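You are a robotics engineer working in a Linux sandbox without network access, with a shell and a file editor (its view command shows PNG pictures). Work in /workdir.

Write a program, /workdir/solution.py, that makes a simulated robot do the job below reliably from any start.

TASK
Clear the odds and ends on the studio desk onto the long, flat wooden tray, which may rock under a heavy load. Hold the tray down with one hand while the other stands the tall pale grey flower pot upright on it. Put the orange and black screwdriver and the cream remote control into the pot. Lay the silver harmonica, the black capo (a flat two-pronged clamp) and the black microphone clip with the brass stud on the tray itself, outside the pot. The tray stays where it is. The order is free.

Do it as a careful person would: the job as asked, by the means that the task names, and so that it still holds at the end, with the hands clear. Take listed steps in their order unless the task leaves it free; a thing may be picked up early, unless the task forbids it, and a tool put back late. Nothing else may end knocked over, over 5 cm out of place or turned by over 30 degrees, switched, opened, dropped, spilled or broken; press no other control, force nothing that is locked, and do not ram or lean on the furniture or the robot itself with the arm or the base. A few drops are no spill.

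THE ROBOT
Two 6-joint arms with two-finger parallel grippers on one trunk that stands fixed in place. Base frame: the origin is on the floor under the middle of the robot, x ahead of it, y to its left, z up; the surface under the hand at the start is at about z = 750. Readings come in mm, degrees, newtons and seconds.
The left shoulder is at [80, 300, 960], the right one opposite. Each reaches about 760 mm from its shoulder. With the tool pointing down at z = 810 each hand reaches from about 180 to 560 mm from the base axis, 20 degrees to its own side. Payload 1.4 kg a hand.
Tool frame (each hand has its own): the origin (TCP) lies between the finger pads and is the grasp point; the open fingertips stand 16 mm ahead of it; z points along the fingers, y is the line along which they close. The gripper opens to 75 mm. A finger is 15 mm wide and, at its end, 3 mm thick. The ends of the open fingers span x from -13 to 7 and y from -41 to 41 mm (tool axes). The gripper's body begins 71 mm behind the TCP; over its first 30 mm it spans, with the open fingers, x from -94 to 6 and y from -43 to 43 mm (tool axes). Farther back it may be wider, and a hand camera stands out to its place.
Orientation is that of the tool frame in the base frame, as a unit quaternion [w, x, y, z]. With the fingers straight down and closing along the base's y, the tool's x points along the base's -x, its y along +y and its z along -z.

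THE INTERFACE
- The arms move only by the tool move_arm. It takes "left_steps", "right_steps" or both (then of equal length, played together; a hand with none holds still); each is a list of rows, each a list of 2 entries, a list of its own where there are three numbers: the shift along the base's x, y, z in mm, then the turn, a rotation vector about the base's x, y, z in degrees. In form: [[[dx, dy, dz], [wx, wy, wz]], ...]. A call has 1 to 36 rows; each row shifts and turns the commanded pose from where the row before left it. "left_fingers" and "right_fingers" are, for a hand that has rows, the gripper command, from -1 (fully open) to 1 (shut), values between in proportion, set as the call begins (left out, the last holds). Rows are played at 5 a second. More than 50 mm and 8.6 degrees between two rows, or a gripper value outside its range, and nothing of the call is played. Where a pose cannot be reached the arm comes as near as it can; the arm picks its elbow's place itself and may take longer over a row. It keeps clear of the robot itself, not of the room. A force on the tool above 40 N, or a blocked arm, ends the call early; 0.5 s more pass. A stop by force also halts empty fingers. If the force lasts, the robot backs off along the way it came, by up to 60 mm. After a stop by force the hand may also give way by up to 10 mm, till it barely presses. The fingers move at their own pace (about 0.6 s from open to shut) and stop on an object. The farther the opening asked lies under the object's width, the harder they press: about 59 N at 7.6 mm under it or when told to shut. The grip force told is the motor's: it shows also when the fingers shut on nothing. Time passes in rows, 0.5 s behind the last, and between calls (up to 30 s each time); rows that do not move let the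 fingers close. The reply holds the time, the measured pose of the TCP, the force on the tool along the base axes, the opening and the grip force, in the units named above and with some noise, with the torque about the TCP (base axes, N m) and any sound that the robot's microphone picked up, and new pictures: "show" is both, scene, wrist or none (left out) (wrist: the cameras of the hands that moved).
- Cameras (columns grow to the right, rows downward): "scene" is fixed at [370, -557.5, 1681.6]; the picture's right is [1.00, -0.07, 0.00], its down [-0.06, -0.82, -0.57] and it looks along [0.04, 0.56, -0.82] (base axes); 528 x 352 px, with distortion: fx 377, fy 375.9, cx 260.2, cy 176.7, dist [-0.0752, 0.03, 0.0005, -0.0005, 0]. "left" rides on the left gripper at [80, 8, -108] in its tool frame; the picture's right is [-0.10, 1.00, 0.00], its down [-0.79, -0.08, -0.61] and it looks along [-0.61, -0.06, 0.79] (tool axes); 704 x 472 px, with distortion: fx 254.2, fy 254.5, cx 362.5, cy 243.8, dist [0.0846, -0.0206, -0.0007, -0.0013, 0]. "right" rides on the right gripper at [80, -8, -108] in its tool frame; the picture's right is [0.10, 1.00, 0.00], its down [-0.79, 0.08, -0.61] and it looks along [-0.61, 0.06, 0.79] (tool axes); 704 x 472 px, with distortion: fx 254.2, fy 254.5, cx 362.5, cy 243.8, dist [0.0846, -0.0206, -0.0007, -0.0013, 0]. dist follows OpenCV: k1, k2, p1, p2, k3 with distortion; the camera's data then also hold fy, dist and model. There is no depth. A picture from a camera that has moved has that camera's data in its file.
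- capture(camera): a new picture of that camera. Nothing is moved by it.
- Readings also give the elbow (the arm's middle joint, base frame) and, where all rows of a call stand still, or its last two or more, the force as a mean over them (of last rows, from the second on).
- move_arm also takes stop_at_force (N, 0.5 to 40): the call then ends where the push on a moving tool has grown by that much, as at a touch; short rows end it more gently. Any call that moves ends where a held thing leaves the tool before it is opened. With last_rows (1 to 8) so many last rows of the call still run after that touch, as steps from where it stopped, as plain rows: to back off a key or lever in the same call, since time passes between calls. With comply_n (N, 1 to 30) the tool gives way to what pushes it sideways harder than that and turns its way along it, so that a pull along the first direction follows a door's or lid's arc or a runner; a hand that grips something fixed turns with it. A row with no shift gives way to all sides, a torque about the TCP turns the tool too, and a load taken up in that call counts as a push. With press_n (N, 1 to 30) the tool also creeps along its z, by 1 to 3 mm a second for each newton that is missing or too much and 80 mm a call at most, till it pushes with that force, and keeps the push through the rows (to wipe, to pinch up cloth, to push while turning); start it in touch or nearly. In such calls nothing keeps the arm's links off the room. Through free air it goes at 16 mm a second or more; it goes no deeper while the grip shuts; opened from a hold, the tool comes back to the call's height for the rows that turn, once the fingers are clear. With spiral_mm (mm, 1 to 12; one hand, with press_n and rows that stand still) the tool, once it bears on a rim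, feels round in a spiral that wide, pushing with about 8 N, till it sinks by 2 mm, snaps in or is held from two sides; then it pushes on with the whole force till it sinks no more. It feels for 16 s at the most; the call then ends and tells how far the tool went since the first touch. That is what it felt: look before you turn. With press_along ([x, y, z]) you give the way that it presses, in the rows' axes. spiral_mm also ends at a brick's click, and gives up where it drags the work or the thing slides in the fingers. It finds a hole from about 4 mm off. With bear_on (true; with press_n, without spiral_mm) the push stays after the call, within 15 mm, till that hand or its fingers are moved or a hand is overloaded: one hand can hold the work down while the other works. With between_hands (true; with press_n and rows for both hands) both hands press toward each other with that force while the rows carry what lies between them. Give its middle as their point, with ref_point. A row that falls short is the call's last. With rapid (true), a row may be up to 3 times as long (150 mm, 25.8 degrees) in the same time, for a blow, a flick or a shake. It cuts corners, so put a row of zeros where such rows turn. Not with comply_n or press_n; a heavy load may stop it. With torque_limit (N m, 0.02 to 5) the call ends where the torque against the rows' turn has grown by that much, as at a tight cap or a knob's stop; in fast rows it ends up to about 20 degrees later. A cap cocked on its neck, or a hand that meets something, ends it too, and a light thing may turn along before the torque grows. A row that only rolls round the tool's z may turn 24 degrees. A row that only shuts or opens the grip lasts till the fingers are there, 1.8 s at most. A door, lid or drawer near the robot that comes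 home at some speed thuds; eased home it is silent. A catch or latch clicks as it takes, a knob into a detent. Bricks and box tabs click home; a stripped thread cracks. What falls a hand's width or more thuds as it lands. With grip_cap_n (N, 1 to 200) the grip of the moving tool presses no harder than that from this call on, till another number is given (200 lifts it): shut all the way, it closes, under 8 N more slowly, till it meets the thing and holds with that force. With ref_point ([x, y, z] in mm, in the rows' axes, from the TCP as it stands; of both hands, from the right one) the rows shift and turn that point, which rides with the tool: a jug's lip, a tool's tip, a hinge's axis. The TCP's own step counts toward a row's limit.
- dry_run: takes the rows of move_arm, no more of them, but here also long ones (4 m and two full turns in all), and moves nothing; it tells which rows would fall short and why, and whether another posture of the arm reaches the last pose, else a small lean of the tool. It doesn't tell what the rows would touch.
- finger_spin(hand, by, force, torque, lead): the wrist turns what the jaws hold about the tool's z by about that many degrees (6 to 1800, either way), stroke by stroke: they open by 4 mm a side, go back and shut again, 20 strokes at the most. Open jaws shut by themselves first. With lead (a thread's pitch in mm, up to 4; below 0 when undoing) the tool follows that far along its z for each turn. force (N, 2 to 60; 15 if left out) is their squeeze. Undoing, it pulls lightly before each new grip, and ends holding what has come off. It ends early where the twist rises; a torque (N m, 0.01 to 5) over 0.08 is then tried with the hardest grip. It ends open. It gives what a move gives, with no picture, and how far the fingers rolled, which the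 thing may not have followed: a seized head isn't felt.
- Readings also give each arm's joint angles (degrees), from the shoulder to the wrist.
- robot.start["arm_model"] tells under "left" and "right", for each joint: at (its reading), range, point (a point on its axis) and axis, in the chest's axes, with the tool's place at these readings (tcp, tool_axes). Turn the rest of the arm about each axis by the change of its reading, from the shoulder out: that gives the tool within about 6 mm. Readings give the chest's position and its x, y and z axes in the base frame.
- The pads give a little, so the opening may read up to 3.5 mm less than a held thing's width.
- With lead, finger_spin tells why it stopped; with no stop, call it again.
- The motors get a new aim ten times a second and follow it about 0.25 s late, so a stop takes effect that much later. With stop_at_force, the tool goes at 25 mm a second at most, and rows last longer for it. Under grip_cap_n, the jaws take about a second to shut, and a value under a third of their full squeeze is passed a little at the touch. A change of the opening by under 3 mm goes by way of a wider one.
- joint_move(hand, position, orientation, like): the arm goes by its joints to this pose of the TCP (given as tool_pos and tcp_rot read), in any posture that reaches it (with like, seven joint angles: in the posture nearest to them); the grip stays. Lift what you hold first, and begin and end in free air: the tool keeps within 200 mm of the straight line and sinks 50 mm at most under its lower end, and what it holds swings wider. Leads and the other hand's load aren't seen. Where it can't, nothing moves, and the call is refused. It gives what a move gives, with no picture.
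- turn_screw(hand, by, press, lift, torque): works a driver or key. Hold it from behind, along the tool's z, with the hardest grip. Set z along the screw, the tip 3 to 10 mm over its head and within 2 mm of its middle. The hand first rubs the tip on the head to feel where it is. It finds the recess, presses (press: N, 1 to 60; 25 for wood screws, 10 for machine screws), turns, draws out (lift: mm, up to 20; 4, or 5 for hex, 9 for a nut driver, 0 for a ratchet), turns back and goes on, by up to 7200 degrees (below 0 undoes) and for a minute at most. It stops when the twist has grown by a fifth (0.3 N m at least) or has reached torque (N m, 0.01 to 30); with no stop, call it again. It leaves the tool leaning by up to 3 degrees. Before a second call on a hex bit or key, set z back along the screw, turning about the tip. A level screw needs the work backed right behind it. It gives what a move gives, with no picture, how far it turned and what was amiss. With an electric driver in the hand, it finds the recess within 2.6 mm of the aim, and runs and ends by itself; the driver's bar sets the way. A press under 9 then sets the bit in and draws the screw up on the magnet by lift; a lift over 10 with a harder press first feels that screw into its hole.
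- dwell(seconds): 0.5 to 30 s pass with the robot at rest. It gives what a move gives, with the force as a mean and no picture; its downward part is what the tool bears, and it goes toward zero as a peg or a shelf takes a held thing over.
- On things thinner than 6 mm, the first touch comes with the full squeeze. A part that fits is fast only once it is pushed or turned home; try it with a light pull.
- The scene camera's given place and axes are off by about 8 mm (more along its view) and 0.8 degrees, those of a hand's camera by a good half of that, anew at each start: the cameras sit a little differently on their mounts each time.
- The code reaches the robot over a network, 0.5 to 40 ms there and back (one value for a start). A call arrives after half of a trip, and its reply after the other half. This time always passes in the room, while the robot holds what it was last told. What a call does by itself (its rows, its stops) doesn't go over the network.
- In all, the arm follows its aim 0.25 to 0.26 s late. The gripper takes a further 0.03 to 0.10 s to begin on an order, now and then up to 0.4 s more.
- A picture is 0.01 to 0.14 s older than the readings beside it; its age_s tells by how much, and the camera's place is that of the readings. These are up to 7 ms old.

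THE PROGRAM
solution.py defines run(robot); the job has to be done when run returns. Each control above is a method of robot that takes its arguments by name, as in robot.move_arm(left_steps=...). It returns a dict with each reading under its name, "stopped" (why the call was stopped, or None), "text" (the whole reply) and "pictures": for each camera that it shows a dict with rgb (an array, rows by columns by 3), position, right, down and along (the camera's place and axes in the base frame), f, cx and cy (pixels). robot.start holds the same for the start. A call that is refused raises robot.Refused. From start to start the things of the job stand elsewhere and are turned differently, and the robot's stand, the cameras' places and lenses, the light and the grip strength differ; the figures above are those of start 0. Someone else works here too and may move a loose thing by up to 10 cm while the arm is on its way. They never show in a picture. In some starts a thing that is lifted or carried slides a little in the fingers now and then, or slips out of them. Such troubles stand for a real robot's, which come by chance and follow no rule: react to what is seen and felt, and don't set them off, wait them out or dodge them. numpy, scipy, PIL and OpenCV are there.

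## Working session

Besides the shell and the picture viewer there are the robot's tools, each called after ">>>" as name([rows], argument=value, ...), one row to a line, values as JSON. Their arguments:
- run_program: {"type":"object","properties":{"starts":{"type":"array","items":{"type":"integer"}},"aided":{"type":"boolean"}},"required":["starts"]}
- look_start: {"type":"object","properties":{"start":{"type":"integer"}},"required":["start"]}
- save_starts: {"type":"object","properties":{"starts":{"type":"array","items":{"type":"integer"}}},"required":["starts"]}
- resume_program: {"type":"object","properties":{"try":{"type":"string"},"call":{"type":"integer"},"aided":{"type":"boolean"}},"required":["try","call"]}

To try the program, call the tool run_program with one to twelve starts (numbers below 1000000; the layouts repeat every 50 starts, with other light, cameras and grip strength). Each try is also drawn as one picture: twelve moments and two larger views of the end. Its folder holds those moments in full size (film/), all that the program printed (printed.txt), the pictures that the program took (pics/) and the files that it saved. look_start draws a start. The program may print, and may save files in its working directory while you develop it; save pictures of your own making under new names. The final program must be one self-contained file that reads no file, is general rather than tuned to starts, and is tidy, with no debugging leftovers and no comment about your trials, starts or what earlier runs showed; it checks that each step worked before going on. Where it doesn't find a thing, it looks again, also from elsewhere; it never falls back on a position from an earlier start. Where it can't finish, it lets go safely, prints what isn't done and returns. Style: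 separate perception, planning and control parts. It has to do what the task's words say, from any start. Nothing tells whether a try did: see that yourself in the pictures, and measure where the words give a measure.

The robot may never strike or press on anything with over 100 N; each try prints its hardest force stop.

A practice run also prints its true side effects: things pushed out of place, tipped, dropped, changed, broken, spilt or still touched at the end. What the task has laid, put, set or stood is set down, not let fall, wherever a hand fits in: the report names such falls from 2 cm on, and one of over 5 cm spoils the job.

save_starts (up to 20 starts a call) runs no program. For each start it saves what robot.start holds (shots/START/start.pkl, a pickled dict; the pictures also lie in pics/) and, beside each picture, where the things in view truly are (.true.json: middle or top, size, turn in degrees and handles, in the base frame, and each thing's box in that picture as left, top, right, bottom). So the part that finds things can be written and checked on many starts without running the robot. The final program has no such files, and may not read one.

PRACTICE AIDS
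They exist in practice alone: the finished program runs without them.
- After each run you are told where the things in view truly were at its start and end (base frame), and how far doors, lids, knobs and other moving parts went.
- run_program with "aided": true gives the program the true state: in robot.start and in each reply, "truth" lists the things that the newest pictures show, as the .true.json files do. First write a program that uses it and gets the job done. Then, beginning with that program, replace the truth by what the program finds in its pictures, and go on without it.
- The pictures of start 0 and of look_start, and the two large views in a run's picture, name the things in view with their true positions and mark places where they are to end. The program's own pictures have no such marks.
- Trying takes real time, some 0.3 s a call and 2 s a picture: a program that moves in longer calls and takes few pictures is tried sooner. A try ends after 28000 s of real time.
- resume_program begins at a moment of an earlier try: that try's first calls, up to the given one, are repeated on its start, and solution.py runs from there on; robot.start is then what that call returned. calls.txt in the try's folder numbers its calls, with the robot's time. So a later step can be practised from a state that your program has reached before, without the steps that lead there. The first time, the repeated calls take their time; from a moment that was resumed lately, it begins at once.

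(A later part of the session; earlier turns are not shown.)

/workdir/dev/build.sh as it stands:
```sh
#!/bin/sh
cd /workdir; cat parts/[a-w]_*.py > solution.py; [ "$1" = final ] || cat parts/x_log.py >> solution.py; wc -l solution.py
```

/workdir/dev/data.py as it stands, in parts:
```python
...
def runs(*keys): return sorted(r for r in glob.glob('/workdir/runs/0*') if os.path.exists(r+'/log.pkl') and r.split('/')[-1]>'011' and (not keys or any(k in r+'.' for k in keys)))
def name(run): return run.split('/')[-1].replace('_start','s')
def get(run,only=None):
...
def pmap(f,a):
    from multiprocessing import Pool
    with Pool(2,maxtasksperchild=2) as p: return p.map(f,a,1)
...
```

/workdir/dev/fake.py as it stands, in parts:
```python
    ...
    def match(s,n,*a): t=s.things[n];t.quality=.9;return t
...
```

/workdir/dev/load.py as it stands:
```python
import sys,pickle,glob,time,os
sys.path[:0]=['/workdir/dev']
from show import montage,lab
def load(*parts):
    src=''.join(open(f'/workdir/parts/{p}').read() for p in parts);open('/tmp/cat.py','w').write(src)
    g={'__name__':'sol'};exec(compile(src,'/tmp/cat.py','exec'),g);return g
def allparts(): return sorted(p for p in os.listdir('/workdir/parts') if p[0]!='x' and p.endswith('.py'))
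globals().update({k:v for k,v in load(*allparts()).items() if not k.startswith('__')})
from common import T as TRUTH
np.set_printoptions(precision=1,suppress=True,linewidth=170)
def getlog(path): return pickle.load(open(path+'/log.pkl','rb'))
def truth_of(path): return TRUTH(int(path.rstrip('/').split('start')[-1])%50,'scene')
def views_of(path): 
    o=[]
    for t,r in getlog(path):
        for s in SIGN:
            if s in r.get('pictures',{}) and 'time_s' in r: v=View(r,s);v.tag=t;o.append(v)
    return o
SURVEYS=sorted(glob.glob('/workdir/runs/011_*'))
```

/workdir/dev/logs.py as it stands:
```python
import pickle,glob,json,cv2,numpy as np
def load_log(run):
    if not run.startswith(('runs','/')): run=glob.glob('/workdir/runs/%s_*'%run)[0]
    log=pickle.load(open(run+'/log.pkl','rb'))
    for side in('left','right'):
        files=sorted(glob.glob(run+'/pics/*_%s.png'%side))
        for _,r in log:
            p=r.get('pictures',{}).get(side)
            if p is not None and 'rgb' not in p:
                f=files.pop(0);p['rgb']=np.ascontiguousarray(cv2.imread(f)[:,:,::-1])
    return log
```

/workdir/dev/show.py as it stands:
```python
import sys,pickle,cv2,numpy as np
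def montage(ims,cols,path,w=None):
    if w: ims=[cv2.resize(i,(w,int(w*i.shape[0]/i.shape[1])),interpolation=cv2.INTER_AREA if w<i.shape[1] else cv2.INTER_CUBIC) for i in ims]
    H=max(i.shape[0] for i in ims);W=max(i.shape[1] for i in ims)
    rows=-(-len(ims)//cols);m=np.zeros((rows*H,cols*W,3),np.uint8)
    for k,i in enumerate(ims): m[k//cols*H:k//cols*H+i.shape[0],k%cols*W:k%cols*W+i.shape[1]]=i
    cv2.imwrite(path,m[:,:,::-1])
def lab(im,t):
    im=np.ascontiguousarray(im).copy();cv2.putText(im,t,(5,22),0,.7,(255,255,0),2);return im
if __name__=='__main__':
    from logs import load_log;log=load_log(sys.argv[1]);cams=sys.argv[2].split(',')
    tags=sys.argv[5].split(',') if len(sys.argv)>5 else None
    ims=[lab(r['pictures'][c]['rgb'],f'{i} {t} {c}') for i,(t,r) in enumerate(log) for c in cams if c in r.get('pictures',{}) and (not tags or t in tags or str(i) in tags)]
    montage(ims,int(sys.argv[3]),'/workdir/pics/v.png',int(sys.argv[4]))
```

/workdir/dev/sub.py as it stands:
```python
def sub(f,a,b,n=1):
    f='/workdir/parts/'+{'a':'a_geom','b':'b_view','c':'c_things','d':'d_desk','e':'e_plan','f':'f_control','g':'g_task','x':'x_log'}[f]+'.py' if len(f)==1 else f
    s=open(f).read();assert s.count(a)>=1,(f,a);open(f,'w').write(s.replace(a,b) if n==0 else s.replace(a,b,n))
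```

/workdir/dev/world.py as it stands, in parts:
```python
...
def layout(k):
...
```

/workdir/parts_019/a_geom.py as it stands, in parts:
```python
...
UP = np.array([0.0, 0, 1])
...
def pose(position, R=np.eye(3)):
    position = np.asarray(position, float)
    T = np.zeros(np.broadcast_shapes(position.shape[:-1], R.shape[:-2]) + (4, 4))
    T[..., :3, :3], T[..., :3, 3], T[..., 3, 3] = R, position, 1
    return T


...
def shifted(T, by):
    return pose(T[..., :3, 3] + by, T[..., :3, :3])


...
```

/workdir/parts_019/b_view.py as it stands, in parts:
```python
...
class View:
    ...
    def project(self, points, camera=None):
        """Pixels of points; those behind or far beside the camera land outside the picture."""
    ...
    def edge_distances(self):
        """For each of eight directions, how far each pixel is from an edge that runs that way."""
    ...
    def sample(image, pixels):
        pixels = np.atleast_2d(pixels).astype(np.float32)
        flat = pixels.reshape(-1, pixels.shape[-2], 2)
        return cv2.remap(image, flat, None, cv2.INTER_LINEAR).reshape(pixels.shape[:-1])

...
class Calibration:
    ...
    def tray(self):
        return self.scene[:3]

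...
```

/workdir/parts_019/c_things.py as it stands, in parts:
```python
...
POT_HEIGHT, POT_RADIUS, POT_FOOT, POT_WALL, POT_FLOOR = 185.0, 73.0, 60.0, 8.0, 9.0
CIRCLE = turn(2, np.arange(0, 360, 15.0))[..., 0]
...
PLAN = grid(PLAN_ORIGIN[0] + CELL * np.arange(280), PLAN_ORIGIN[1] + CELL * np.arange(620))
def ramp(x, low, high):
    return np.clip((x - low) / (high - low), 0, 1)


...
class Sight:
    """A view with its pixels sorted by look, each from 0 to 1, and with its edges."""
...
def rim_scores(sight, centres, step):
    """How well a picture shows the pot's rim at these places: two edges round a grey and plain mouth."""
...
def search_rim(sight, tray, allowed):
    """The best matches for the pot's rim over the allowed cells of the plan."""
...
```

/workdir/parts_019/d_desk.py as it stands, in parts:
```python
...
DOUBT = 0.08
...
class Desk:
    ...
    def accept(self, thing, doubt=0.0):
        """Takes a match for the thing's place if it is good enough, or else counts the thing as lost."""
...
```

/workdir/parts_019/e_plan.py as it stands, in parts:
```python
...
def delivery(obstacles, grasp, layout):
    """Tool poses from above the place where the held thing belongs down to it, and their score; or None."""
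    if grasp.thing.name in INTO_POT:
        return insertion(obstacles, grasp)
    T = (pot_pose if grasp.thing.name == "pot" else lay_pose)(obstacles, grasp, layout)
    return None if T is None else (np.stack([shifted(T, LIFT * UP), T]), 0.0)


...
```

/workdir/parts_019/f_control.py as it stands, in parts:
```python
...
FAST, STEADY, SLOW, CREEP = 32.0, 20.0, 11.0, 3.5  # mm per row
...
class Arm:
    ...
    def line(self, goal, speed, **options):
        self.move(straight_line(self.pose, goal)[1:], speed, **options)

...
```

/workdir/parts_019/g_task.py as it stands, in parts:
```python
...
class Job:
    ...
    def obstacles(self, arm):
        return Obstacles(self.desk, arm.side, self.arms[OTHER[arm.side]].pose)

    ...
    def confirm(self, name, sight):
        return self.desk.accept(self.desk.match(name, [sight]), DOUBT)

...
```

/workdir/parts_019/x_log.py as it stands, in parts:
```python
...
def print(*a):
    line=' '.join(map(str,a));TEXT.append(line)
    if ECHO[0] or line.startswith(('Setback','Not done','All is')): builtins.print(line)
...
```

```bash
cd /workdir/dev && export OMP_NUM_THREADS=1 OPENBLAS_NUM_THREADS=1 && grep -n "^    1[01][0-9] \|^    9[789] " ../runs/021_start93/debug.txt | cut -c1-150 | head -24; cat > /tmp/t.py <<'E'
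import sys;sys.path.insert(0,'/workdir/dev')
from show import *
from logs import load_log
ims=[]
for run,idx in (('021_start93',(95,103,105,118)),('021_start54',(108,128)),('021_start89',(110,)),('021_start160',(11,45))):
    log=load_log('/workdir/runs/'+run)
    for i in idx:
        for c,p in log[i][1].get('pictures',{}).items(): ims.append(lab(p['rgb'],'%s %d'%(run[-3:],i)))
montage(ims,3,'/workdir/pics/v.png',540)
E
python /tmp/t.py
```

```text
123:    97 approach l t303 [634 225 853 y86 l-23 t-25] e [ 5.7  1.  13.8  0.4 -2.  -0.3] w 58.2 b [ 2  0 10 -7 -1  4]
125:    98 pick_up l t306 [626 213 818 y89 l-24 t-24] e [ 0.3 -2.3  1.3 -0.1 -0.2 -0. ] w 58.2 b [ 2  0 10 -7 -1  4]
126:    99 pick_up l t308 [624 215 787 y89 l-24 t-23] e [-1.5 -0.3 -3.2 -0.   0.3  0.2] w 58.2 b [ 2  0 10 -7 -1  4]
127:    100 pick_up l t309 [624 214 781 y89 l-24 t-23] e [-1.5 -0.9 10.1 -0.9  0.3  0.2] w 58.4 b [ 2  0 10 -7 -1  4]
129:    101 pick_up l t311 [623 214 782 y89 l-26 t-23] e [-0.6  0.1  6.9 -1.1 -0.2 -0. ] w 58.2 b [ 2  0 10 -7 -1  4]
131:    103 pick_up l t316 [623 214 816 y90 l-26 t-23] e [-2.4 -0.2 -8.  -0.2  1.   0.1] w 32.7 b [ 2 -8  9 -6 -1  2]
132:    105 transfer l t326 [470 -48 1143 y13 l73 t-7] e [-0.8 -1.6 -3.   0.  -0.2 -0.1] w 32.7 b [ 2 -8 -7  7 -2  2]
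133:    107 lower_into_pot l t329 [470 -47 1132 y14 l73 t-7] e [-2.2  0.8 13.3 -1.3 -0.9 -0.5] w 32.7 b [ 2 -8 -7  7 -2  2]
134:    108 lower_into_pot l t330 [470 -47 1132 y14 l73 t-7] e [-0.4 -0.  -0.2  0.1  0.2  0.1] w 32.7 b [ 2 -8 -7  7 -2  2]
135:    109 transfer l t331 [469 -44 1157 y13 l73 t-8] e [-1.7  2.3 10.8 -1.  -0.6  0.2] w 32.7 b [ 2 -8  7 -2 -3 -3]
137:    110 recover l t332 [469 -43 1164 y13 l74 t-8] e [-0.1  1.1  1.8 -0.2 -0.3 -0.1] w 32.7 b [  2   5 -15  14  -3  -3]
138:    111 recover l t340 [627 215 828 y88 l-23 t-24] e [ 1.   0.   4.6  0.  -0.1 -0.3] w 32.7 b [ 2  5 -3  2 -3  0]
139:    112 set_down l t341 [623 213 786 y88 l-23 t-23] e [-2.6 -1.9 -3.7 -0.   0.6 -0.3] w 32.7 b [ 2  5 -3  2 -3  0]
140:    113 set_down l t343 [626 213 780 y89 l-25 t-23] e [ 0.3 -2.   8.9 -1.1  0.2 -0.2] w 32.7 b [ 2  5 -3  2 -3  0]
142:    114 set_down l t344 [626 212 781 y89 l-25 t-23] e [-0.1 -0.8  0.3 -0.2  0.   0.1] w 32.7 b [ 2  5 -3  2 -3  0]
143:    116 set_down l t348 [628 214 834 y89 l-25 t-23] e [ 0.1  0.9 -6.4 -0.   0.9 -0.1] w 53.6 b [  2 -12  11  -7  -3   0]
144:    117 park l t352 [307 326 901 y0 l6 t0] e [-2.8 -3.4  1.4 -0.2 -1.1  0.1] w 53.6 b [-2 -7  4  1  0 -5]
145:    118 look_into_pot r t356 [507 -89 1050 y-84 l-23 t16] e [ 1.1  3.  -1.5 -0.5 -0.2  0.2] w 75.1 b [ 1 -2 -1 -1 -3  2]
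148:    119 look_into_pot r t360 [490 -103 1028 y-94 l-24 t-1] e [ 2.5  1.   3.1  0.1 -0.6  0.2] w 75.1 b [ 1 -2  5 -1 -3  4]
```

View /workdir/pics/v.png

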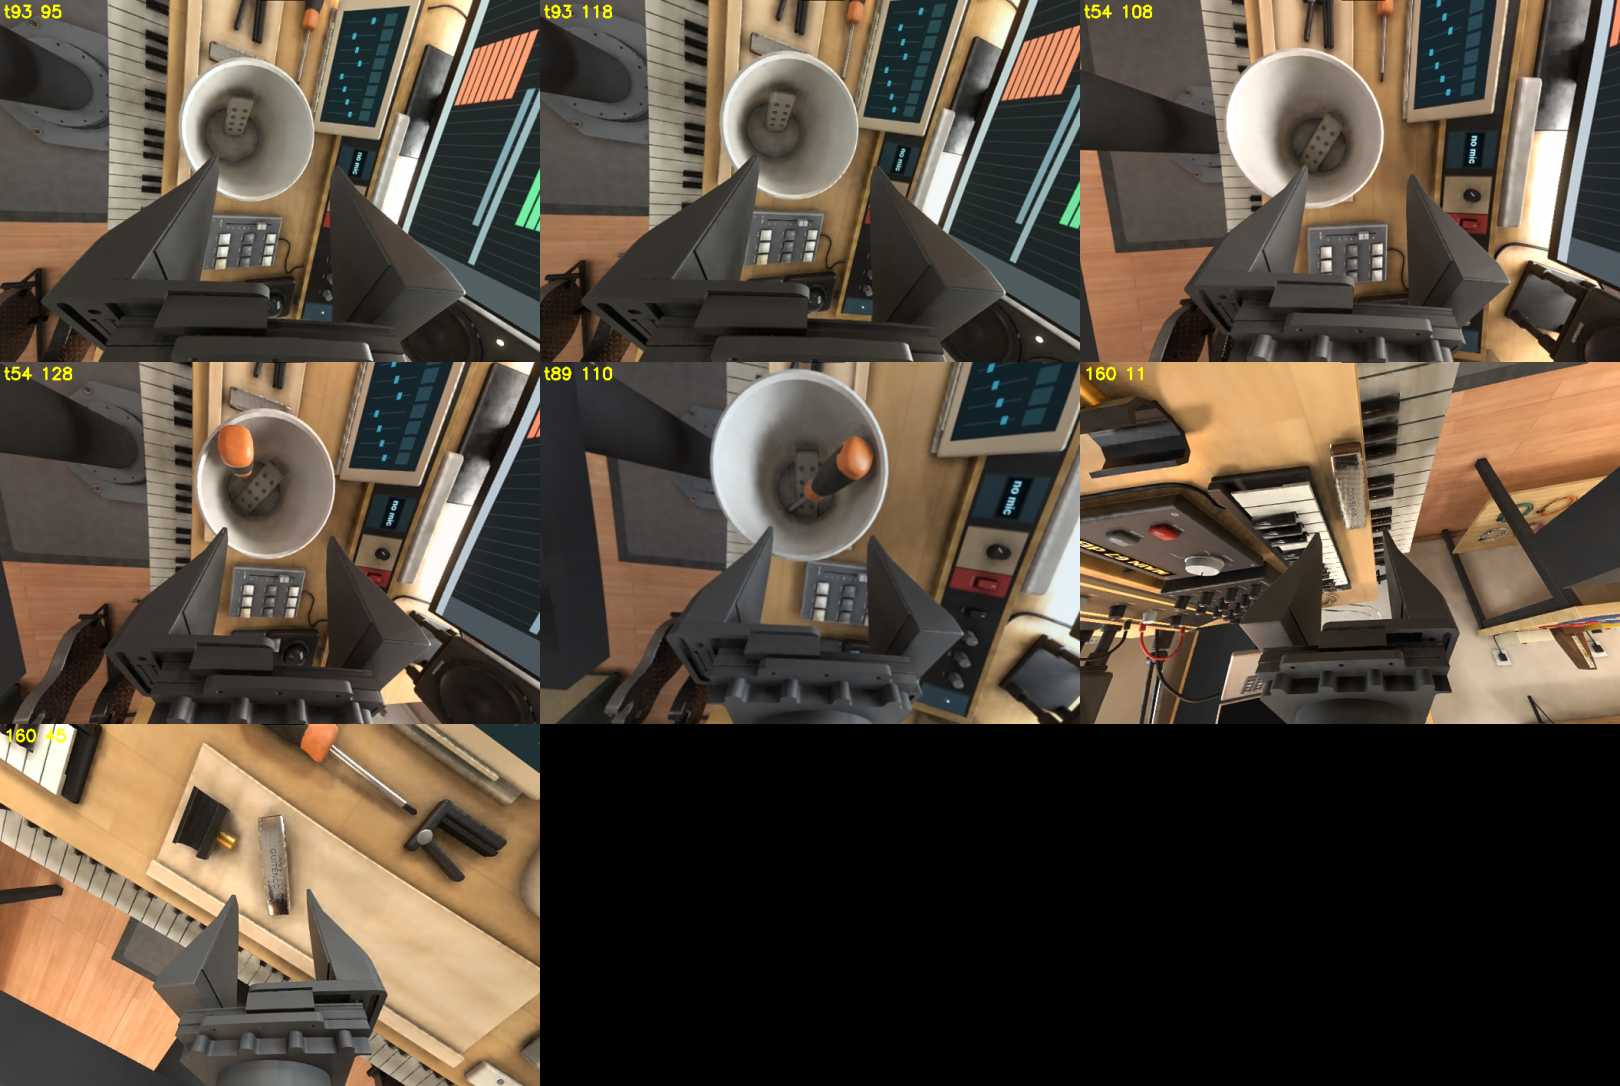

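```bash
cd /workdir/dev && export OMP_NUM_THREADS=1 OPENBLAS_NUM_THREADS=1 && cat > /tmp/t.py <<'E'
import sys;sys.path.insert(0,'/workdir/dev')
from data import *
def one(run):
    C,V=get(run,lambda k,i,t:t=='look_into_pot');out=[]
    for v in V:
        s=Sight(v,v.tray,C.scene[3]);al=np.linalg.norm(PLAN[...,:2]-(v.tray[:2]+[15,-110]),axis=-1)<70
        p=max(search_rim(s,v.tray,al),key=lambda t:t.quality)
        c=p.pose[:3,3]+POT_HEIGHT*UP
        best=max((c+np.array([0,0,dz]) for dz in range(-8,9,2)),key=lambda c:rim_scores(s,c[None],0)[0])
        px=s.project(best+(np.array([55,33])[:,None,None]*CIRCLE).reshape(-1,3));t,l,e=[v.sample(m,px) for m in(v.tint,v.light,s.edge_distances.min(0))]
        f=[ramp(t,.25,.4).mean(),ramp(-t,-.95,-.8).mean(),ramp(l,-1.5,-1.1).mean(),ramp(e,-2,2).mean()]
        out.append('%.2f(%s)'%(p.quality,' '.join('%d'%(100*x) for x in f)))
    return name(run)+' '+'  '.join(out)
print('\n'.join(pmap(one,runs('021_','020_'))))
E
time python /tmp/t.py
```

```text
020s128 0.80(100 100 100 90)  0.80(96 100 99 91)  0.75(91 100 99 91)
021s106 0.61(100 100 100 90)  0.65(96 100 100 93)  0.62(88 100 99 92)
021s160 0.70(100 100 100 90)  0.67(97 100 100 89)  0.60(88 100 100 89)
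021s54 0.75(100 100 100 91)  0.60(89 100 99 88)  0.65(83 100 100 93)
021s59 0.89(100 100 100 95)  0.85(99 100 100 94)  0.73(91 100 100 89)
021s73 0.80(100 100 100 85)  0.84(96 100 100 92)  0.70(89 100 100 85)
021s89 0.74(100 100 100 92)  0.73(97 100 100 91)  0.58(86 100 99 90)
021s93 0.75(100 100 100 90)  0.81(99 100 100 90)  0.77(99 100 100 86)  0.74(98 100 100 91)  0.67(91 100 100 87)
021s94 0.65(99 98 100 92)  0.66(95 100 100 90)  0.58(84 100 100 86)
real	0m41.092s
user	1m12.740s
sys	0m1.900s
```

```bash
cd /workdir/dev && export OMP_NUM_THREADS=1 OPENBLAS_NUM_THREADS=1 && python - <<'E'
from sub import sub
sub('g','''    def confirm(self, name, sight):
        return self.desk.accept(self.desk.match(name, [sight]), DOUBT)''','''    def confirm(self, name, sight, doubt=DOUBT):
        return self.desk.accept(self.desk.match(name, [sight]), doubt)''')
sub('g','if sight and self.confirm("pot", sight):','if sight and self.confirm("pot", sight, DOUBT * (2 if expected else 1)):')
sub('g','''        way, _ = delivery(self.obstacles(arm), grasp, self.layout) or (None, None)
''','''        ways = (delivery(self.obstacles(arm), grasp, self.layout._replace(room=room)) for room in (self.layout.room, 0.9))
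        way, _ = next(filter(None, ways), (None, None))
''')
sub('g','''            miss = (arm.pose - stage[-1])[:3, 3]
            if miss[2] > 10 or np.linalg.norm(miss[:2]) > 14:
''','''            if arm.is_blocked(stage[-1]):
''')
sub('f','''    def sink(self):
        """Lowers the tool step by step until something holds it up."""
        for _ in range(30):
            goal = shifted(self.pose, -16 * UP)
            self.line(goal, SLOW, touching=True)
            if self.pose[2, 3] - goal[2, 3] > 10:
                return
''','''    def is_blocked(self, goal):
        """Whether something has kept the tool from a goal below it; unlike that, friction yields to a little more push."""
        before = self.pose
        miss = (before - goal)[:3, 3]
        if miss[2] > 10:
            self.line(shifted(goal, -7 * UP), 2 * CREEP, touching=True)
            return (before - self.pose)[2, 3] < 4
        return np.linalg.norm(miss[:2]) > 14

    def sink(self):
        """Lowers the tool step by step until something holds it up."""
        for _ in range(30):
            goal = shifted(self.pose, -16 * UP)
            self.line(goal, SLOW, touching=True)
            if self.is_blocked(goal):
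                return
''')
E
./build.sh; timeout 500 python fake.py 2 4 36 | cut -c1-300; cd ..; rm -rf parts_022; cp -r parts parts_022
```

```text
1855 solution.py
4 34s All is done.
36 42s All is done.
```

>>> run_program(starts=[91,98,71,53,64,65,66,67,68,69,70,72])

```text
start 91: the program ran to its end; ended at 360 s after 115 calls; force stops 0; side effects: none; picture: runs/022_start91/film.png
truly, at the start (base frame, mm): capo middle [524.0, 2.0, 756.0], turned -90.0 degrees; keyboard tray middle [400.0, 40.0, 757.0], turned -90.0 degrees; flower pot middle [570.0, -120.0, 843.0], turned -90.0 degrees; cross screwdriver middle [530.0, 150.0, 765.0], turned -90.0 degrees; remote control middle [331.0, -297.0, 755.0], turned 179.0 degrees; harmonica middle [335.0, 319.0, 760.0], turned -90.0 degrees; microphone clip middle [540.0, 313.0, 765.0], turned -96.0 degrees; play key middle [421.0, -301.0, 779.0], slid to -0.0 (shut 0.0, open 3.0); stop key middle [421.0, -273.0, 779.0], slid to -0.0 (shut 0.0, open 3.0); record key middle [421.0, -329.0, 779.0], slid to -0.0 (shut 0.0, open 3.0); arm key middle [472.0, -301.0, 779.0], slid to -0.0 (shut 0.0, open 3.0); solo key middle [472.0, -273.0, 779.0], slid to -0.0 (shut 0.0, open 3.0); rewind key middle [472.0, -329.0, 779.0], slid to -0.0 (shut 0.0, open 3.0); transport controller middle [465.0, -285.0, 763.0], turned -90.0 degrees; fifth c mini keyboard key middle [381.0, 370.0, 767.0], turned to -0.0 degrees (shut 0.0, open 3.0); fourth a sharp mini keyboard key middle [398.0, 397.0, 773.0], turned to -0.0 degrees (shut 0.0, open 3.0)
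truly, at the end (base frame, mm): capo middle [394.0, 117.0, 764.0], turned -92.0 degrees; keyboard tray middle [400.0, 40.0, 757.0], turned -90.0 degrees; flower pot middle [417.0, -66.0, 851.0], turned -76.0 degrees; cross screwdriver middle [411.0, -56.0, 850.0], turned -115.0 degrees; harmonica middle [411.0, 48.0, 768.0], turned -178.0 degrees; microphone clip middle [410.0, 200.0, 773.0], turned -97.0 degrees; fifth c mini keyboard key middle [381.0, 370.0, 767.0], turned to -0.0 degrees (shut 0.0, open 3.0); fourth b mini keyboard key middle [379.0, 388.0, 767.0], turned to -0.0 degrees (shut 0.0, open 3.0); fourth a mini keyboard key middle [376.0, 407.0, 767.0], turned to -0.0 degrees (shut 0.0, open 3.0); fourth a sharp mini keyboard key middle [398.0, 397.0, 773.0], turned to -0.0 degrees (shut 0.0, open 3.0); fourth g mini keyboard key middle [376.0, 425.0, 767.0], turned to -0.0 degrees (shut 0.0, open 3.0); fourth g sharp mini keyboard key middle [399.0, 415.0, 773.0], turned to -0.0 degrees (shut 0.0, open 3.0); fourth f sharp mini keyboard key middle [400.0, 433.0, 773.0], turned to -0.0 degrees (shut 0.0, open 3.0); fourth f mini keyboard key middle [381.0, 444.0, 767.0], turned to -0.0 degrees (shut 0.0, open 3.0); fourth e mini keyboard key middle [381.0, 459.0, 767.0], turned to -0.0 degrees (shut 0.0, open 3.0); fourth d sharp mini keyboard key middle [401.0, 469.0, 773.0], turned to -0.0 degrees (shut 0.0, open 3.0)
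truly, parts that move: play key slides from 0 (shut) to 3 (open) mm: -0 at the start, -0 to -0 on the way, -0 at the end; stop key slides from 0 (shut) to 3 (open) mm: -0 at the start, -0 to -0 on the way, -0 at the end; record key slides from 0 (shut) to 3 (open) mm: -0 at the start, -0 to -0 on the way, -0 at the end; arm key slides from 0 (shut) to 3 (open) mm: -0 at the start, -0 to -0 on the way, -0 at the end; solo key slides from 0 (shut) to 3 (open) mm: -0 at the start, -0 to -0 on the way, -0 at the end; rewind key slides from 0 (shut) to 3 (open) mm: -0 at the start, -0 to -0 on the way, -0 at the end; fifth c mini keyboard key turns from 0 (shut) to 3 (open) degrees: -0 at the start, -0 to -0 on the way, -0 at the end; fourth a sharp mini keyboard key turns from 0 (shut) to 3 (open) degrees: -0 at the start, -0 to -0 on the way, -0 at the end
All is done.

start 98: the program ran to its end; ended at 335 s after 113 calls; force stops 0; side effects: none; picture: runs/022_start98/film.png
truly, at the start (base frame, mm): capo middle [624.0, -48.0, 756.0], turned -90.0 degrees; keyboard tray middle [500.0, -10.0, 757.0], turned -90.0 degrees; flower pot middle [670.0, -170.0, 843.0], turned -90.0 degrees; cross screwdriver middle [630.0, 100.0, 765.0], turned -90.0 degrees; remote control middle [453.0, -404.0, 755.0], turned -1.0 degrees; harmonica middle [435.0, 269.0, 760.0], turned -90.0 degrees; microphone clip middle [676.0, 223.0, 765.0], turned -113.0 degrees; fifth c mini keyboard key middle [481.0, 320.0, 767.0], turned to -0.0 degrees (shut 0.0, open 3.0); fourth b mini keyboard key middle [479.0, 338.0, 767.0], turned to -0.0 degrees (shut 0.0, open 3.0); fourth a mini keyboard key middle [476.0, 357.0, 767.0], turned to -0.0 degrees (shut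 0.0, open 3.0); fourth a sharp mini keyboard key middle [498.0, 347.0, 773.0], turned to -0.0 degrees (shut 0.0, open 3.0); fourth g mini keyboard key middle [476.0, 375.0, 767.0], turned to -0.0 degrees (shut 0.0, open 3.0); stop key middle [521.0, -323.0, 779.0], slid to -0.0 (shut 0.0, open 3.0); fourth g sharp mini keyboard key middle [499.0, 365.0, 773.0], turned to -0.0 degrees (shut 0.0, open 3.0); play key middle [521.0, -351.0, 779.0], slid to -0.0 (shut 0.0, open 3.0); fourth f mini keyboard key middle [481.0, 394.0, 767.0], turned to -0.0 degrees (shut 0.0, open 3.0)
truly, at the end (base frame, mm): capo middle [492.0, 49.0, 764.0], turned -89.0 degrees; keyboard tray middle [501.0, -10.0, 757.0], turned -90.0 degrees; flower pot middle [504.0, -124.0, 851.0], turned -61.0 degrees; cross screwdriver middle [494.0, -124.0, 858.0], turned -61.0 degrees; remote control middle [503.0, -122.0, 793.0], turned 25.0 degrees; harmonica middle [509.0, -10.0, 768.0], turned 179.0 degrees; microphone clip middle [520.0, 139.0, 773.0], turned -114.0 degrees; fourth a mini keyboard key middle [478.0, 357.0, 767.0], turned to -0.0 degrees (shut 0.0, open 3.0); fourth b mini keyboard key middle [481.0, 337.0, 767.0], turned to -0.0 degrees (shut 0.0, open 3.0); fifth c mini keyboard key middle [483.0, 320.0, 767.0], turned to -0.0 degrees (shut 0.0, open 3.0); fourth g mini keyboard key middle [478.0, 375.0, 767.0], turned to -0.0 degrees (shut 0.0, open 3.0); fourth f mini keyboard key middle [482.0, 394.0, 767.0], turned to -0.0 degrees (shut 0.0, open 3.0); fourth a sharp mini keyboard key middle [500.0, 347.0, 773.0], turned to -0.0 degrees (shut 0.0, open 3.0); fourth e mini keyboard key middle [483.0, 409.0, 767.0], turned to -0.0 degrees (shut 0.0, open 3.0); fourth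 g sharp mini keyboard key middle [501.0, 365.0, 773.0], turned to -0.0 degrees (shut 0.0, open 3.0); second a piano key middle [356.0, 321.0, 668.0], turned to -0.0 degrees (shut 0.0, open 4.0)
truly, parts that move: fifth c mini keyboard key turns from 0 (shut) to 3 (open) degrees: -0 at the start, -0 to -0 on the way, -0 at the end; fourth b mini keyboard key turns from 0 (shut) to 3 (open) degrees: -0 at the start, -0 to -0 on the way, -0 at the end; fourth a mini keyboard key turns from 0 (shut) to 3 (open) degrees: -0 at the start, -0 to -0 on the way, -0 at the end; fourth a sharp mini keyboard key turns from 0 (shut) to 3 (open) degrees: -0 at the start, -0 to -0 on the way, -0 at the end; fourth g mini keyboard key turns from 0 (shut) to 3 (open) degrees: -0 at the start, -0 to -0 on the way, -0 at the end; stop key slides from 0 (shut) to 3 (open) mm: -0 at the start, -0 to -0 on the way, -0 at the end; fourth g sharp mini keyboard key turns from 0 (shut) to 3 (open) degrees: -0 at the start, -0 to -0 on the way, -0 at the end; play key slides from 0 (shut) to 3 (open) mm: -0 at the start, -0 to -0 on the way, -0 at the end
All is done.

start 71: the program ran to its end; ended at 406 s after 132 calls; force stops 0; side effects: none; picture: runs/022_start71/film.png
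truly, at the start (base frame, mm): capo middle [624.0, -48.0, 756.0], turned -90.0 degrees; keyboard tray middle [500.0, -10.0, 757.0], turned -90.0 degrees; flower pot middle [670.0, -170.0, 843.0], turned -90.0 degrees; cross screwdriver middle [630.0, 100.0, 765.0], turned -90.0 degrees; remote control middle [435.0, -315.0, 755.0], turned 0.0 degrees; harmonica middle [435.0, 269.0, 760.0], turned -90.0 degrees; microphone clip middle [508.0, 251.0, 765.0], turned 1.0 degrees; fifth c mini keyboard key middle [481.0, 320.0, 767.0], turned to -0.0 degrees (shut 0.0, open 3.0); fourth b mini keyboard key middle [479.0, 338.0, 767.0], turned to -0.0 degrees (shut 0.0, open 3.0); fourth a mini keyboard key middle [476.0, 357.0, 767.0], turned to -0.0 degrees (shut 0.0, open 3.0); stop key middle [521.0, -323.0, 779.0], slid to -0.0 (shut 0.0, open 3.0); fourth a sharp mini keyboard key middle [498.0, 347.0, 773.0], turned to -0.0 degrees (shut 0.0, open 3.0); fourth g mini keyboard key middle [476.0, 375.0, 767.0], turned to -0.0 degrees (shut 0.0, open 3.0); play key middle [521.0, -351.0, 779.0], slid to -0.0 (shut 0.0, open 3.0); fourth g sharp mini keyboard key middle [499.0, 365.0, 773.0], turned to -0.0 degrees (shut 0.0, open 3.0); fourth f mini keyboard key middle [481.0, 394.0, 767.0], turned to -0.0 degrees (shut 0.0, open 3.0)
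truly, at the end (base frame, mm): capo middle [520.0, 8.0, 764.0], turned 14.0 degrees; keyboard tray middle [500.0, -10.0, 757.0], turned -90.0 degrees; flower pot middle [517.0, -120.0, 851.0], turned -103.0 degrees; cross screwdriver middle [534.0, -92.0, 861.0], turned 160.0 degrees; harmonica middle [507.0, 79.0, 768.0], turned -134.0 degrees; microphone clip middle [508.0, 162.0, 773.0], turned -6.0 degrees; fourth a mini keyboard key middle [476.0, 357.0, 767.0], turned to -0.0 degrees (shut 0.0, open 3.0); fourth b mini keyboard key middle [479.0, 338.0, 767.0], turned to -0.0 degrees (shut 0.0, open 3.0); fifth c mini keyboard key middle [481.0, 320.0, 767.0], turned to -0.0 degrees (shut 0.0, open 3.0); fourth g mini keyboard key middle [476.0, 375.0, 767.0], turned to -0.0 degrees (shut 0.0, open 3.0); fourth f mini keyboard key middle [481.0, 394.0, 767.0], turned to -0.0 degrees (shut 0.0, open 3.0); fourth a sharp mini keyboard key middle [498.0, 347.0, 773.0], turned to -0.0 degrees (shut 0.0, open 3.0); fourth g sharp mini keyboard key middle [499.0, 365.0, 773.0], turned to -0.0 degrees (shut 0.0, open 3.0); fourth e mini keyboard key middle [481.0, 409.0, 767.0], turned to -0.0 degrees (shut 0.0, open 3.0); fourth f sharp mini keyboard key middle [500.0, 383.0, 773.0], turned to -0.0 degrees (shut 0.0, open 3.0); fourth d mini keyboard key middle [478.0, 429.0, 767.0], turned to -0.0 degrees (shut 0.0, open 3.0)
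truly, parts that move: fifth c mini keyboard key turns from 0 (shut) to 3 (open) degrees: -0 at the start, -0 to -0 on the way, -0 at the end; fourth b mini keyboard key turns from 0 (shut) to 3 (open) degrees: -0 at the start, -0 to -0 on the way, -0 at the end; fourth a mini keyboard key turns from 0 (shut) to 3 (open) degrees: -0 at the start, -0 to -0 on the way, -0 at the end; stop key slides from 0 (shut) to 3 (open) mm: -0 at the start, -0 to -0 on the way, -0 at the end; fourth a sharp mini keyboard key turns from 0 (shut) to 3 (open) degrees: -0 at the start, -0 to -0 on the way, -0 at the end; fourth g mini keyboard key turns from 0 (shut) to 3 (open) degrees: -0 at the start, -0 to -0 on the way, -0 at the end; play key slides from 0 (shut) to 3 (open) mm: -0 at the start, -0 to -0 on the way, -0 at the end; fourth g sharp mini keyboard key turns from 0 (shut) to 3 (open) degrees: -0 at the start, -0 to -0 on the way, -0 at the end
Setback: the fingers met something on the way down to the screwdriver
All is done.

start 53: the program ran to its end; ended at 401 s after 129 calls; force stops 0; side effects: none; picture: runs/022_start53/film.png
truly, at the start (base frame, mm): capo middle [574.0, -48.0, 756.0], turned -90.0 degrees; keyboard tray middle [450.0, -10.0, 757.0], turned -90.0 degrees; flower pot middle [620.0, -170.0, 843.0], turned -90.0 degrees; cross screwdriver middle [587.0, 115.0, 765.0], turned 87.0 degrees; remote control middle [387.0, -307.0, 755.0], turned 3.0 degrees; harmonica middle [385.0, 269.0, 760.0], turned -90.0 degrees; microphone clip middle [500.0, 252.0, 765.0], turned -90.0 degrees; fifth c mini keyboard key middle [431.0, 320.0, 767.0], turned to -0.0 degrees (shut 0.0, open 3.0); fourth b mini keyboard key middle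 [429.0, 338.0, 767.0], turned to -0.0 degrees (shut 0.0, open 3.0); stop key middle [471.0, -323.0, 779.0], slid to -0.0 (shut 0.0, open 3.0); fourth a sharp mini keyboard key middle [448.0, 347.0, 773.0], turned to -0.0 degrees (shut 0.0, open 3.0); fourth a mini keyboard key middle [426.0, 357.0, 767.0], turned to -0.0 degrees (shut 0.0, open 3.0); play key middle [471.0, -351.0, 779.0], slid to -0.0 (shut 0.0, open 3.0); fourth g sharp mini keyboard key middle [449.0, 365.0, 773.0], turned to -0.0 degrees (shut 0.0, open 3.0); fourth g mini keyboard key middle [426.0, 375.0, 767.0], turned to -0.0 degrees (shut 0.0, open 3.0); record key middle [471.0, -379.0, 779.0], slid to -0.0 (shut 0.0, open 3.0)
truly, at the end (base frame, mm): capo middle [462.0, 87.0, 764.0], turned -91.0 degrees; keyboard tray middle [450.0, -10.0, 757.0], turned -90.0 degrees; flower pot middle [461.0, -124.0, 851.0], turned -81.0 degrees; cross screwdriver middle [467.0, -92.0, 863.0], turned -167.0 degrees; harmonica middle [456.0, 11.0, 768.0], turned 1.0 degrees; microphone clip middle [457.0, 164.0, 773.0], turned -90.0 degrees; fourth b mini keyboard key middle [429.0, 338.0, 767.0], turned to -0.0 degrees (shut 0.0, open 3.0); fourth a mini keyboard key middle [426.0, 357.0, 767.0], turned to -0.0 degrees (shut 0.0, open 3.0); fifth c mini keyboard key middle [431.0, 320.0, 767.0], turned to -0.0 degrees (shut 0.0, open 3.0); fourth g mini keyboard key middle [426.0, 375.0, 767.0], turned to -0.0 degrees (shut 0.0, open 3.0); fourth a sharp mini keyboard key middle [448.0, 347.0, 773.0], turned to -0.0 degrees (shut 0.0, open 3.0); fourth f mini keyboard key middle [431.0, 394.0, 767.0], turned to -0.0 degrees (shut 0.0, open 3.0); fourth g sharp mini keyboard key middle [449.0, 365.0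, 773.0], turned to -0.0 degrees (shut 0.0, open 3.0); fourth f sharp mini keyboard key middle [450.0, 383.0, 773.0], turned to -0.0 degrees (shut 0.0, open 3.0); fourth e mini keyboard key middle [431.0, 409.0, 767.0], turned to -0.0 degrees (shut 0.0, open 3.0); fourth d mini keyboard key middle [428.0, 429.0, 767.0], turned to -0.0 degrees (shut 0.0, open 3.0)
truly, parts that move: fifth c mini keyboard key turns from 0 (shut) to 3 (open) degrees: -0 at the start, -0 to -0 on the way, -0 at the end; fourth b mini keyboard key turns from 0 (shut) to 3 (open) degrees: -0 at the start, -0 to -0 on the way, -0 at the end; stop key slides from 0 (shut) to 3 (open) mm: -0 at the start, -0 to -0 on the way, -0 at the end; fourth a sharp mini keyboard key turns from 0 (shut) to 3 (open) degrees: -0 at the start, -0 to -0 on the way, -0 at the end; fourth a mini keyboard key turns from 0 (shut) to 3 (open) degrees: -0 at the start, -0 to -0 on the way, -0 at the end; play key slides from 0 (shut) to 3 (open) mm: -0 at the start, -0 to -0 on the way, -0 at the end; fourth g sharp mini keyboard key turns from 0 (shut) to 3 (open) degrees: -0 at the start, -0 to -0 on the way, -0 at the end; fourth g mini keyboard key turns from 0 (shut) to 3 (open) degrees: -0 at the start, -0 to -0 on the way, -0 at the end
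Setback: the screwdriver slipped out
Setback: stopped in row 2 (left hand): the held thing left the tool; the commanded pose is now the measured one
All is done.

start 64: the program ran to its end; ended at 316 s after 116 calls; force stops 0; side effects: none; picture: runs/022_start64/film.png
truly, at the start (base frame, mm): capo middle [574.0, -98.0, 756.0], turned -90.0 degrees; keyboard tray middle [450.0, -60.0, 757.0], turned -90.0 degrees; flower pot middle [620.0, -220.0, 843.0], turned -90.0 degrees; cross screwdriver middle [580.0, 50.0, 765.0], turned -90.0 degrees; remote control middle [380.0, -366.0, 755.0], turned 27.0 degrees; harmonica middle [385.0, 219.0, 760.0], turned -90.0 degrees; microphone clip middle [500.0, 202.0, 765.0], turned -90.0 degrees; fourth a mini keyboard key middle [426.0, 307.0, 767.0], turned to -0.0 degrees (shut 0.0, open 3.0); fourth b mini keyboard key middle [429.0, 288.0, 767.0], turned to -0.0 degrees (shut 0.0, open 3.0); fourth a sharp mini keyboard key middle [448.0, 297.0, 773.0], turned to -0.0 degrees (shut 0.0, open 3.0); fourth g mini keyboard key middle [426.0, 325.0, 767.0], turned to -0.0 degrees (shut 0.0, open 3.0); fourth g sharp mini keyboard key middle [449.0, 315.0, 773.0], turned to -0.0 degrees (shut 0.0, open 3.0); fifth c mini keyboard key middle [431.0, 270.0, 767.0], turned to -0.0 degrees (shut 0.0, open 3.0); fourth f sharp mini keyboard key middle [450.0, 333.0, 773.0], turned to -0.0 degrees (shut 0.0, open 3.0); fourth f mini keyboard key middle [431.0, 344.0, 767.0], turned to -0.0 degrees (shut 0.0, open 3.0); fourth e mini keyboard key middle [431.0, 359.0, 767.0], turned to -0.0 degrees (shut 0.0, open 3.0)
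truly, at the end (base frame, mm): capo middle [461.0, -26.0, 764.0], turned -90.0 degrees; keyboard tray middle [450.0, -60.0, 757.0], turned -90.0 degrees; flower pot middle [464.0, -171.0, 851.0], turned -81.0 degrees; cross screwdriver middle [465.0, -170.0, 862.0], turned 122.0 degrees; harmonica middle [457.0, 131.0, 768.0], turned 1.0 degrees; microphone clip middle [458.0, 60.0, 773.0], turned -106.0 degrees; fourth g mini keyboard key middle [426.0, 325.0, 767.0], turned to -0.0 degrees (shut 0.0, open 3.0); fourth a mini keyboard key middle [426.0, 307.0, 767.0], turned to -0.0 degrees (shut 0.0, open 3.0); fourth f mini keyboard key middle [431.0, 344.0, 767.0], turned to -0.0 degrees (shut 0.0, open 3.0); fourth e mini keyboard key middle [431.0, 359.0, 767.0], turned to -0.0 degrees (shut 0.0, open 3.0); fourth b mini keyboard key middle [429.0, 288.0, 767.0], turned to -0.0 degrees (shut 0.0, open 3.0); fourth d mini keyboard key middle [428.0, 379.0, 767.0], turned to -0.0 degrees (shut 0.0, open 3.0); fourth f sharp mini keyboard key middle [450.0, 333.0, 773.0], turned to -0.0 degrees (shut 0.0, open 3.0); fifth c mini keyboard key middle [431.0, 270.0, 767.0], turned to -0.0 degrees (shut 0.0, open 3.0); fourth g sharp mini keyboard key middle [449.0, 315.0, 773.0], turned to -0.0 degrees (shut 0.0, open 3.0); fourth a sharp mini keyboard key middle [448.0, 297.0, 773.0], turned to -0.0 degrees (shut 0.0, open 3.0)
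truly, parts that move: fourth a mini keyboard key turns from 0 (shut) to 3 (open) degrees: -0 at the start, -0 to -0 on the way, -0 at the end; fourth b mini keyboard key turns from 0 (shut) to 3 (open) degrees: -0 at the start, -0 to -0 on the way, -0 at the end; fourth a sharp mini keyboard key turns from 0 (shut) to 3 (open) degrees: -0 at the start, -0 to -0 on the way, -0 at the end; fourth g mini keyboard key turns from 0 (shut) to 3 (open) degrees: -0 at the start, -0 to -0 on the way, -0 at the end; fourth g sharp mini keyboard key turns from 0 (shut) to 3 (open) degrees: -0 at the start, -0 to -0 on the way, -0 at the end; fifth c mini keyboard key turns from 0 (shut) to 3 (open) degrees: -0 at the start, -0 to -0 on the way, -0 at the end; fourth f sharp mini keyboard key turns from 0 (shut) to 3 (open) degrees: -0 at the start, -0 to -0 on the way, -0 at the end; fourth f mini keyboard key turns from 0 (shut) to 3 (open) degrees: -0 at the start, -0 to -0 on the way, -0 at the end
All is done.

start 65: the program ran to its end; ended at 371 s after 130 calls; force stops 0; side effects: none; picture: runs/022_start65/film.png
truly, at the start (base frame, mm): capo middle [574.0, -48.0, 756.0], turned -90.0 degrees; keyboard tray middle [450.0, -10.0, 757.0], turned -90.0 degrees; flower pot middle [620.0, -170.0, 843.0], turned -90.0 degrees; cross screwdriver middle [580.0, 100.0, 765.0], turned -90.0 degrees; remote control middle [384.0, -356.0, 755.0], turned -177.0 degrees; harmonica middle [385.0, 269.0, 760.0], turned -90.0 degrees; microphone clip middle [511.0, 256.0, 765.0], turned 99.0 degrees; fifth c mini keyboard key middle [431.0, 320.0, 767.0], turned to -0.0 degrees (shut 0.0, open 3.0); fourth b mini keyboard key middle [429.0, 338.0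, 767.0], turned to -0.0 degrees (shut 0.0, open 3.0); stop key middle [471.0, -323.0, 779.0], slid to -0.0 (shut 0.0, open 3.0); fourth a sharp mini keyboard key middle [448.0, 347.0, 773.0], turned to -0.0 degrees (shut 0.0, open 3.0); fourth a mini keyboard key middle [426.0, 357.0, 767.0], turned to -0.0 degrees (shut 0.0, open 3.0); play key middle [471.0, -351.0, 779.0], slid to -0.0 (shut 0.0, open 3.0); fourth g sharp mini keyboard key middle [449.0, 365.0, 773.0], turned to -0.0 degrees (shut 0.0, open 3.0); fourth g mini keyboard key middle [426.0, 375.0, 767.0], turned to -0.0 degrees (shut 0.0, open 3.0); record key middle [471.0, -379.0, 779.0], slid to -0.0 (shut 0.0, open 3.0)
truly, at the end (base frame, mm): capo middle [462.0, 44.0, 764.0], turned -89.0 degrees; keyboard tray middle [450.0, -10.0, 757.0], turned -90.0 degrees; flower pot middle [472.0, -120.0, 851.0], turned -87.0 degrees; cross screwdriver middle [457.0, -125.0, 851.0], turned -50.0 degrees; remote control middle [473.0, -119.0, 792.0], turned 105.0 degrees; harmonica middle [455.0, 181.0, 768.0], turned 1.0 degrees; microphone clip middle [450.0, 125.0, 773.0], turned 84.0 degrees; fourth a mini keyboard key middle [426.0, 357.0, 767.0], turned to -0.0 degrees (shut 0.0, open 3.0); fourth b mini keyboard key middle [429.0, 338.0, 767.0], turned to -0.0 degrees (shut 0.0, open 3.0); fifth c mini keyboard key middle [431.0, 320.0, 767.0], turned to -0.0 degrees (shut 0.0, open 3.0); fourth g mini keyboard key middle [426.0, 375.0, 767.0], turned to -0.0 degrees (shut 0.0, open 3.0); fourth a sharp mini keyboard key middle [448.0, 347.0, 773.0], turned to -0.0 degrees (shut 0.0, open 3.0); fourth f mini keyboard key middle [431.0, 394.0, 767.0], turned to -0.0 degrees (shut 0.0, open 3.0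); fourth g sharp mini keyboard key middle [449.0, 365.0, 773.0], turned to -0.0 degrees (shut 0.0, open 3.0); fourth f sharp mini keyboard key middle [450.0, 383.0, 773.0], turned to -0.0 degrees (shut 0.0, open 3.0); fourth e mini keyboard key middle [431.0, 409.0, 767.0], turned to -0.0 degrees (shut 0.0, open 3.0)
truly, parts that move: fifth c mini keyboard key turns from 0 (shut) to 3 (open) degrees: -0 at the start, -0 to -0 on the way, -0 at the end; fourth b mini keyboard key turns from 0 (shut) to 3 (open) degrees: -0 at the start, -0 to -0 on the way, -0 at the end; stop key slides from 0 (shut) to 3 (open) mm: -0 at the start, -0 to -0 on the way, -0 at the end; fourth a sharp mini keyboard key turns from 0 (shut) to 3 (open) degrees: -0 at the start, -0 to -0 on the way, -0 at the end; fourth a mini keyboard key turns from 0 (shut) to 3 (open) degrees: -0 at the start, -0 to -0 on the way, -0 at the end; play key slides from 0 (shut) to 3 (open) mm: -0 at the start, -0 to -0 on the way, -0 at the end; fourth g sharp mini keyboard key turns from 0 (shut) to 3 (open) degrees: -0 at the start, -0 to -0 on the way, -0 at the end; fourth g mini keyboard key turns from 0 (shut) to 3 (open) degrees: -0 at the start, -0 to -0 on the way, -0 at the end
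Setback: stopped in row 8 (right hand): the held thing left the tool; the commanded pose is now the measured one
All is done.

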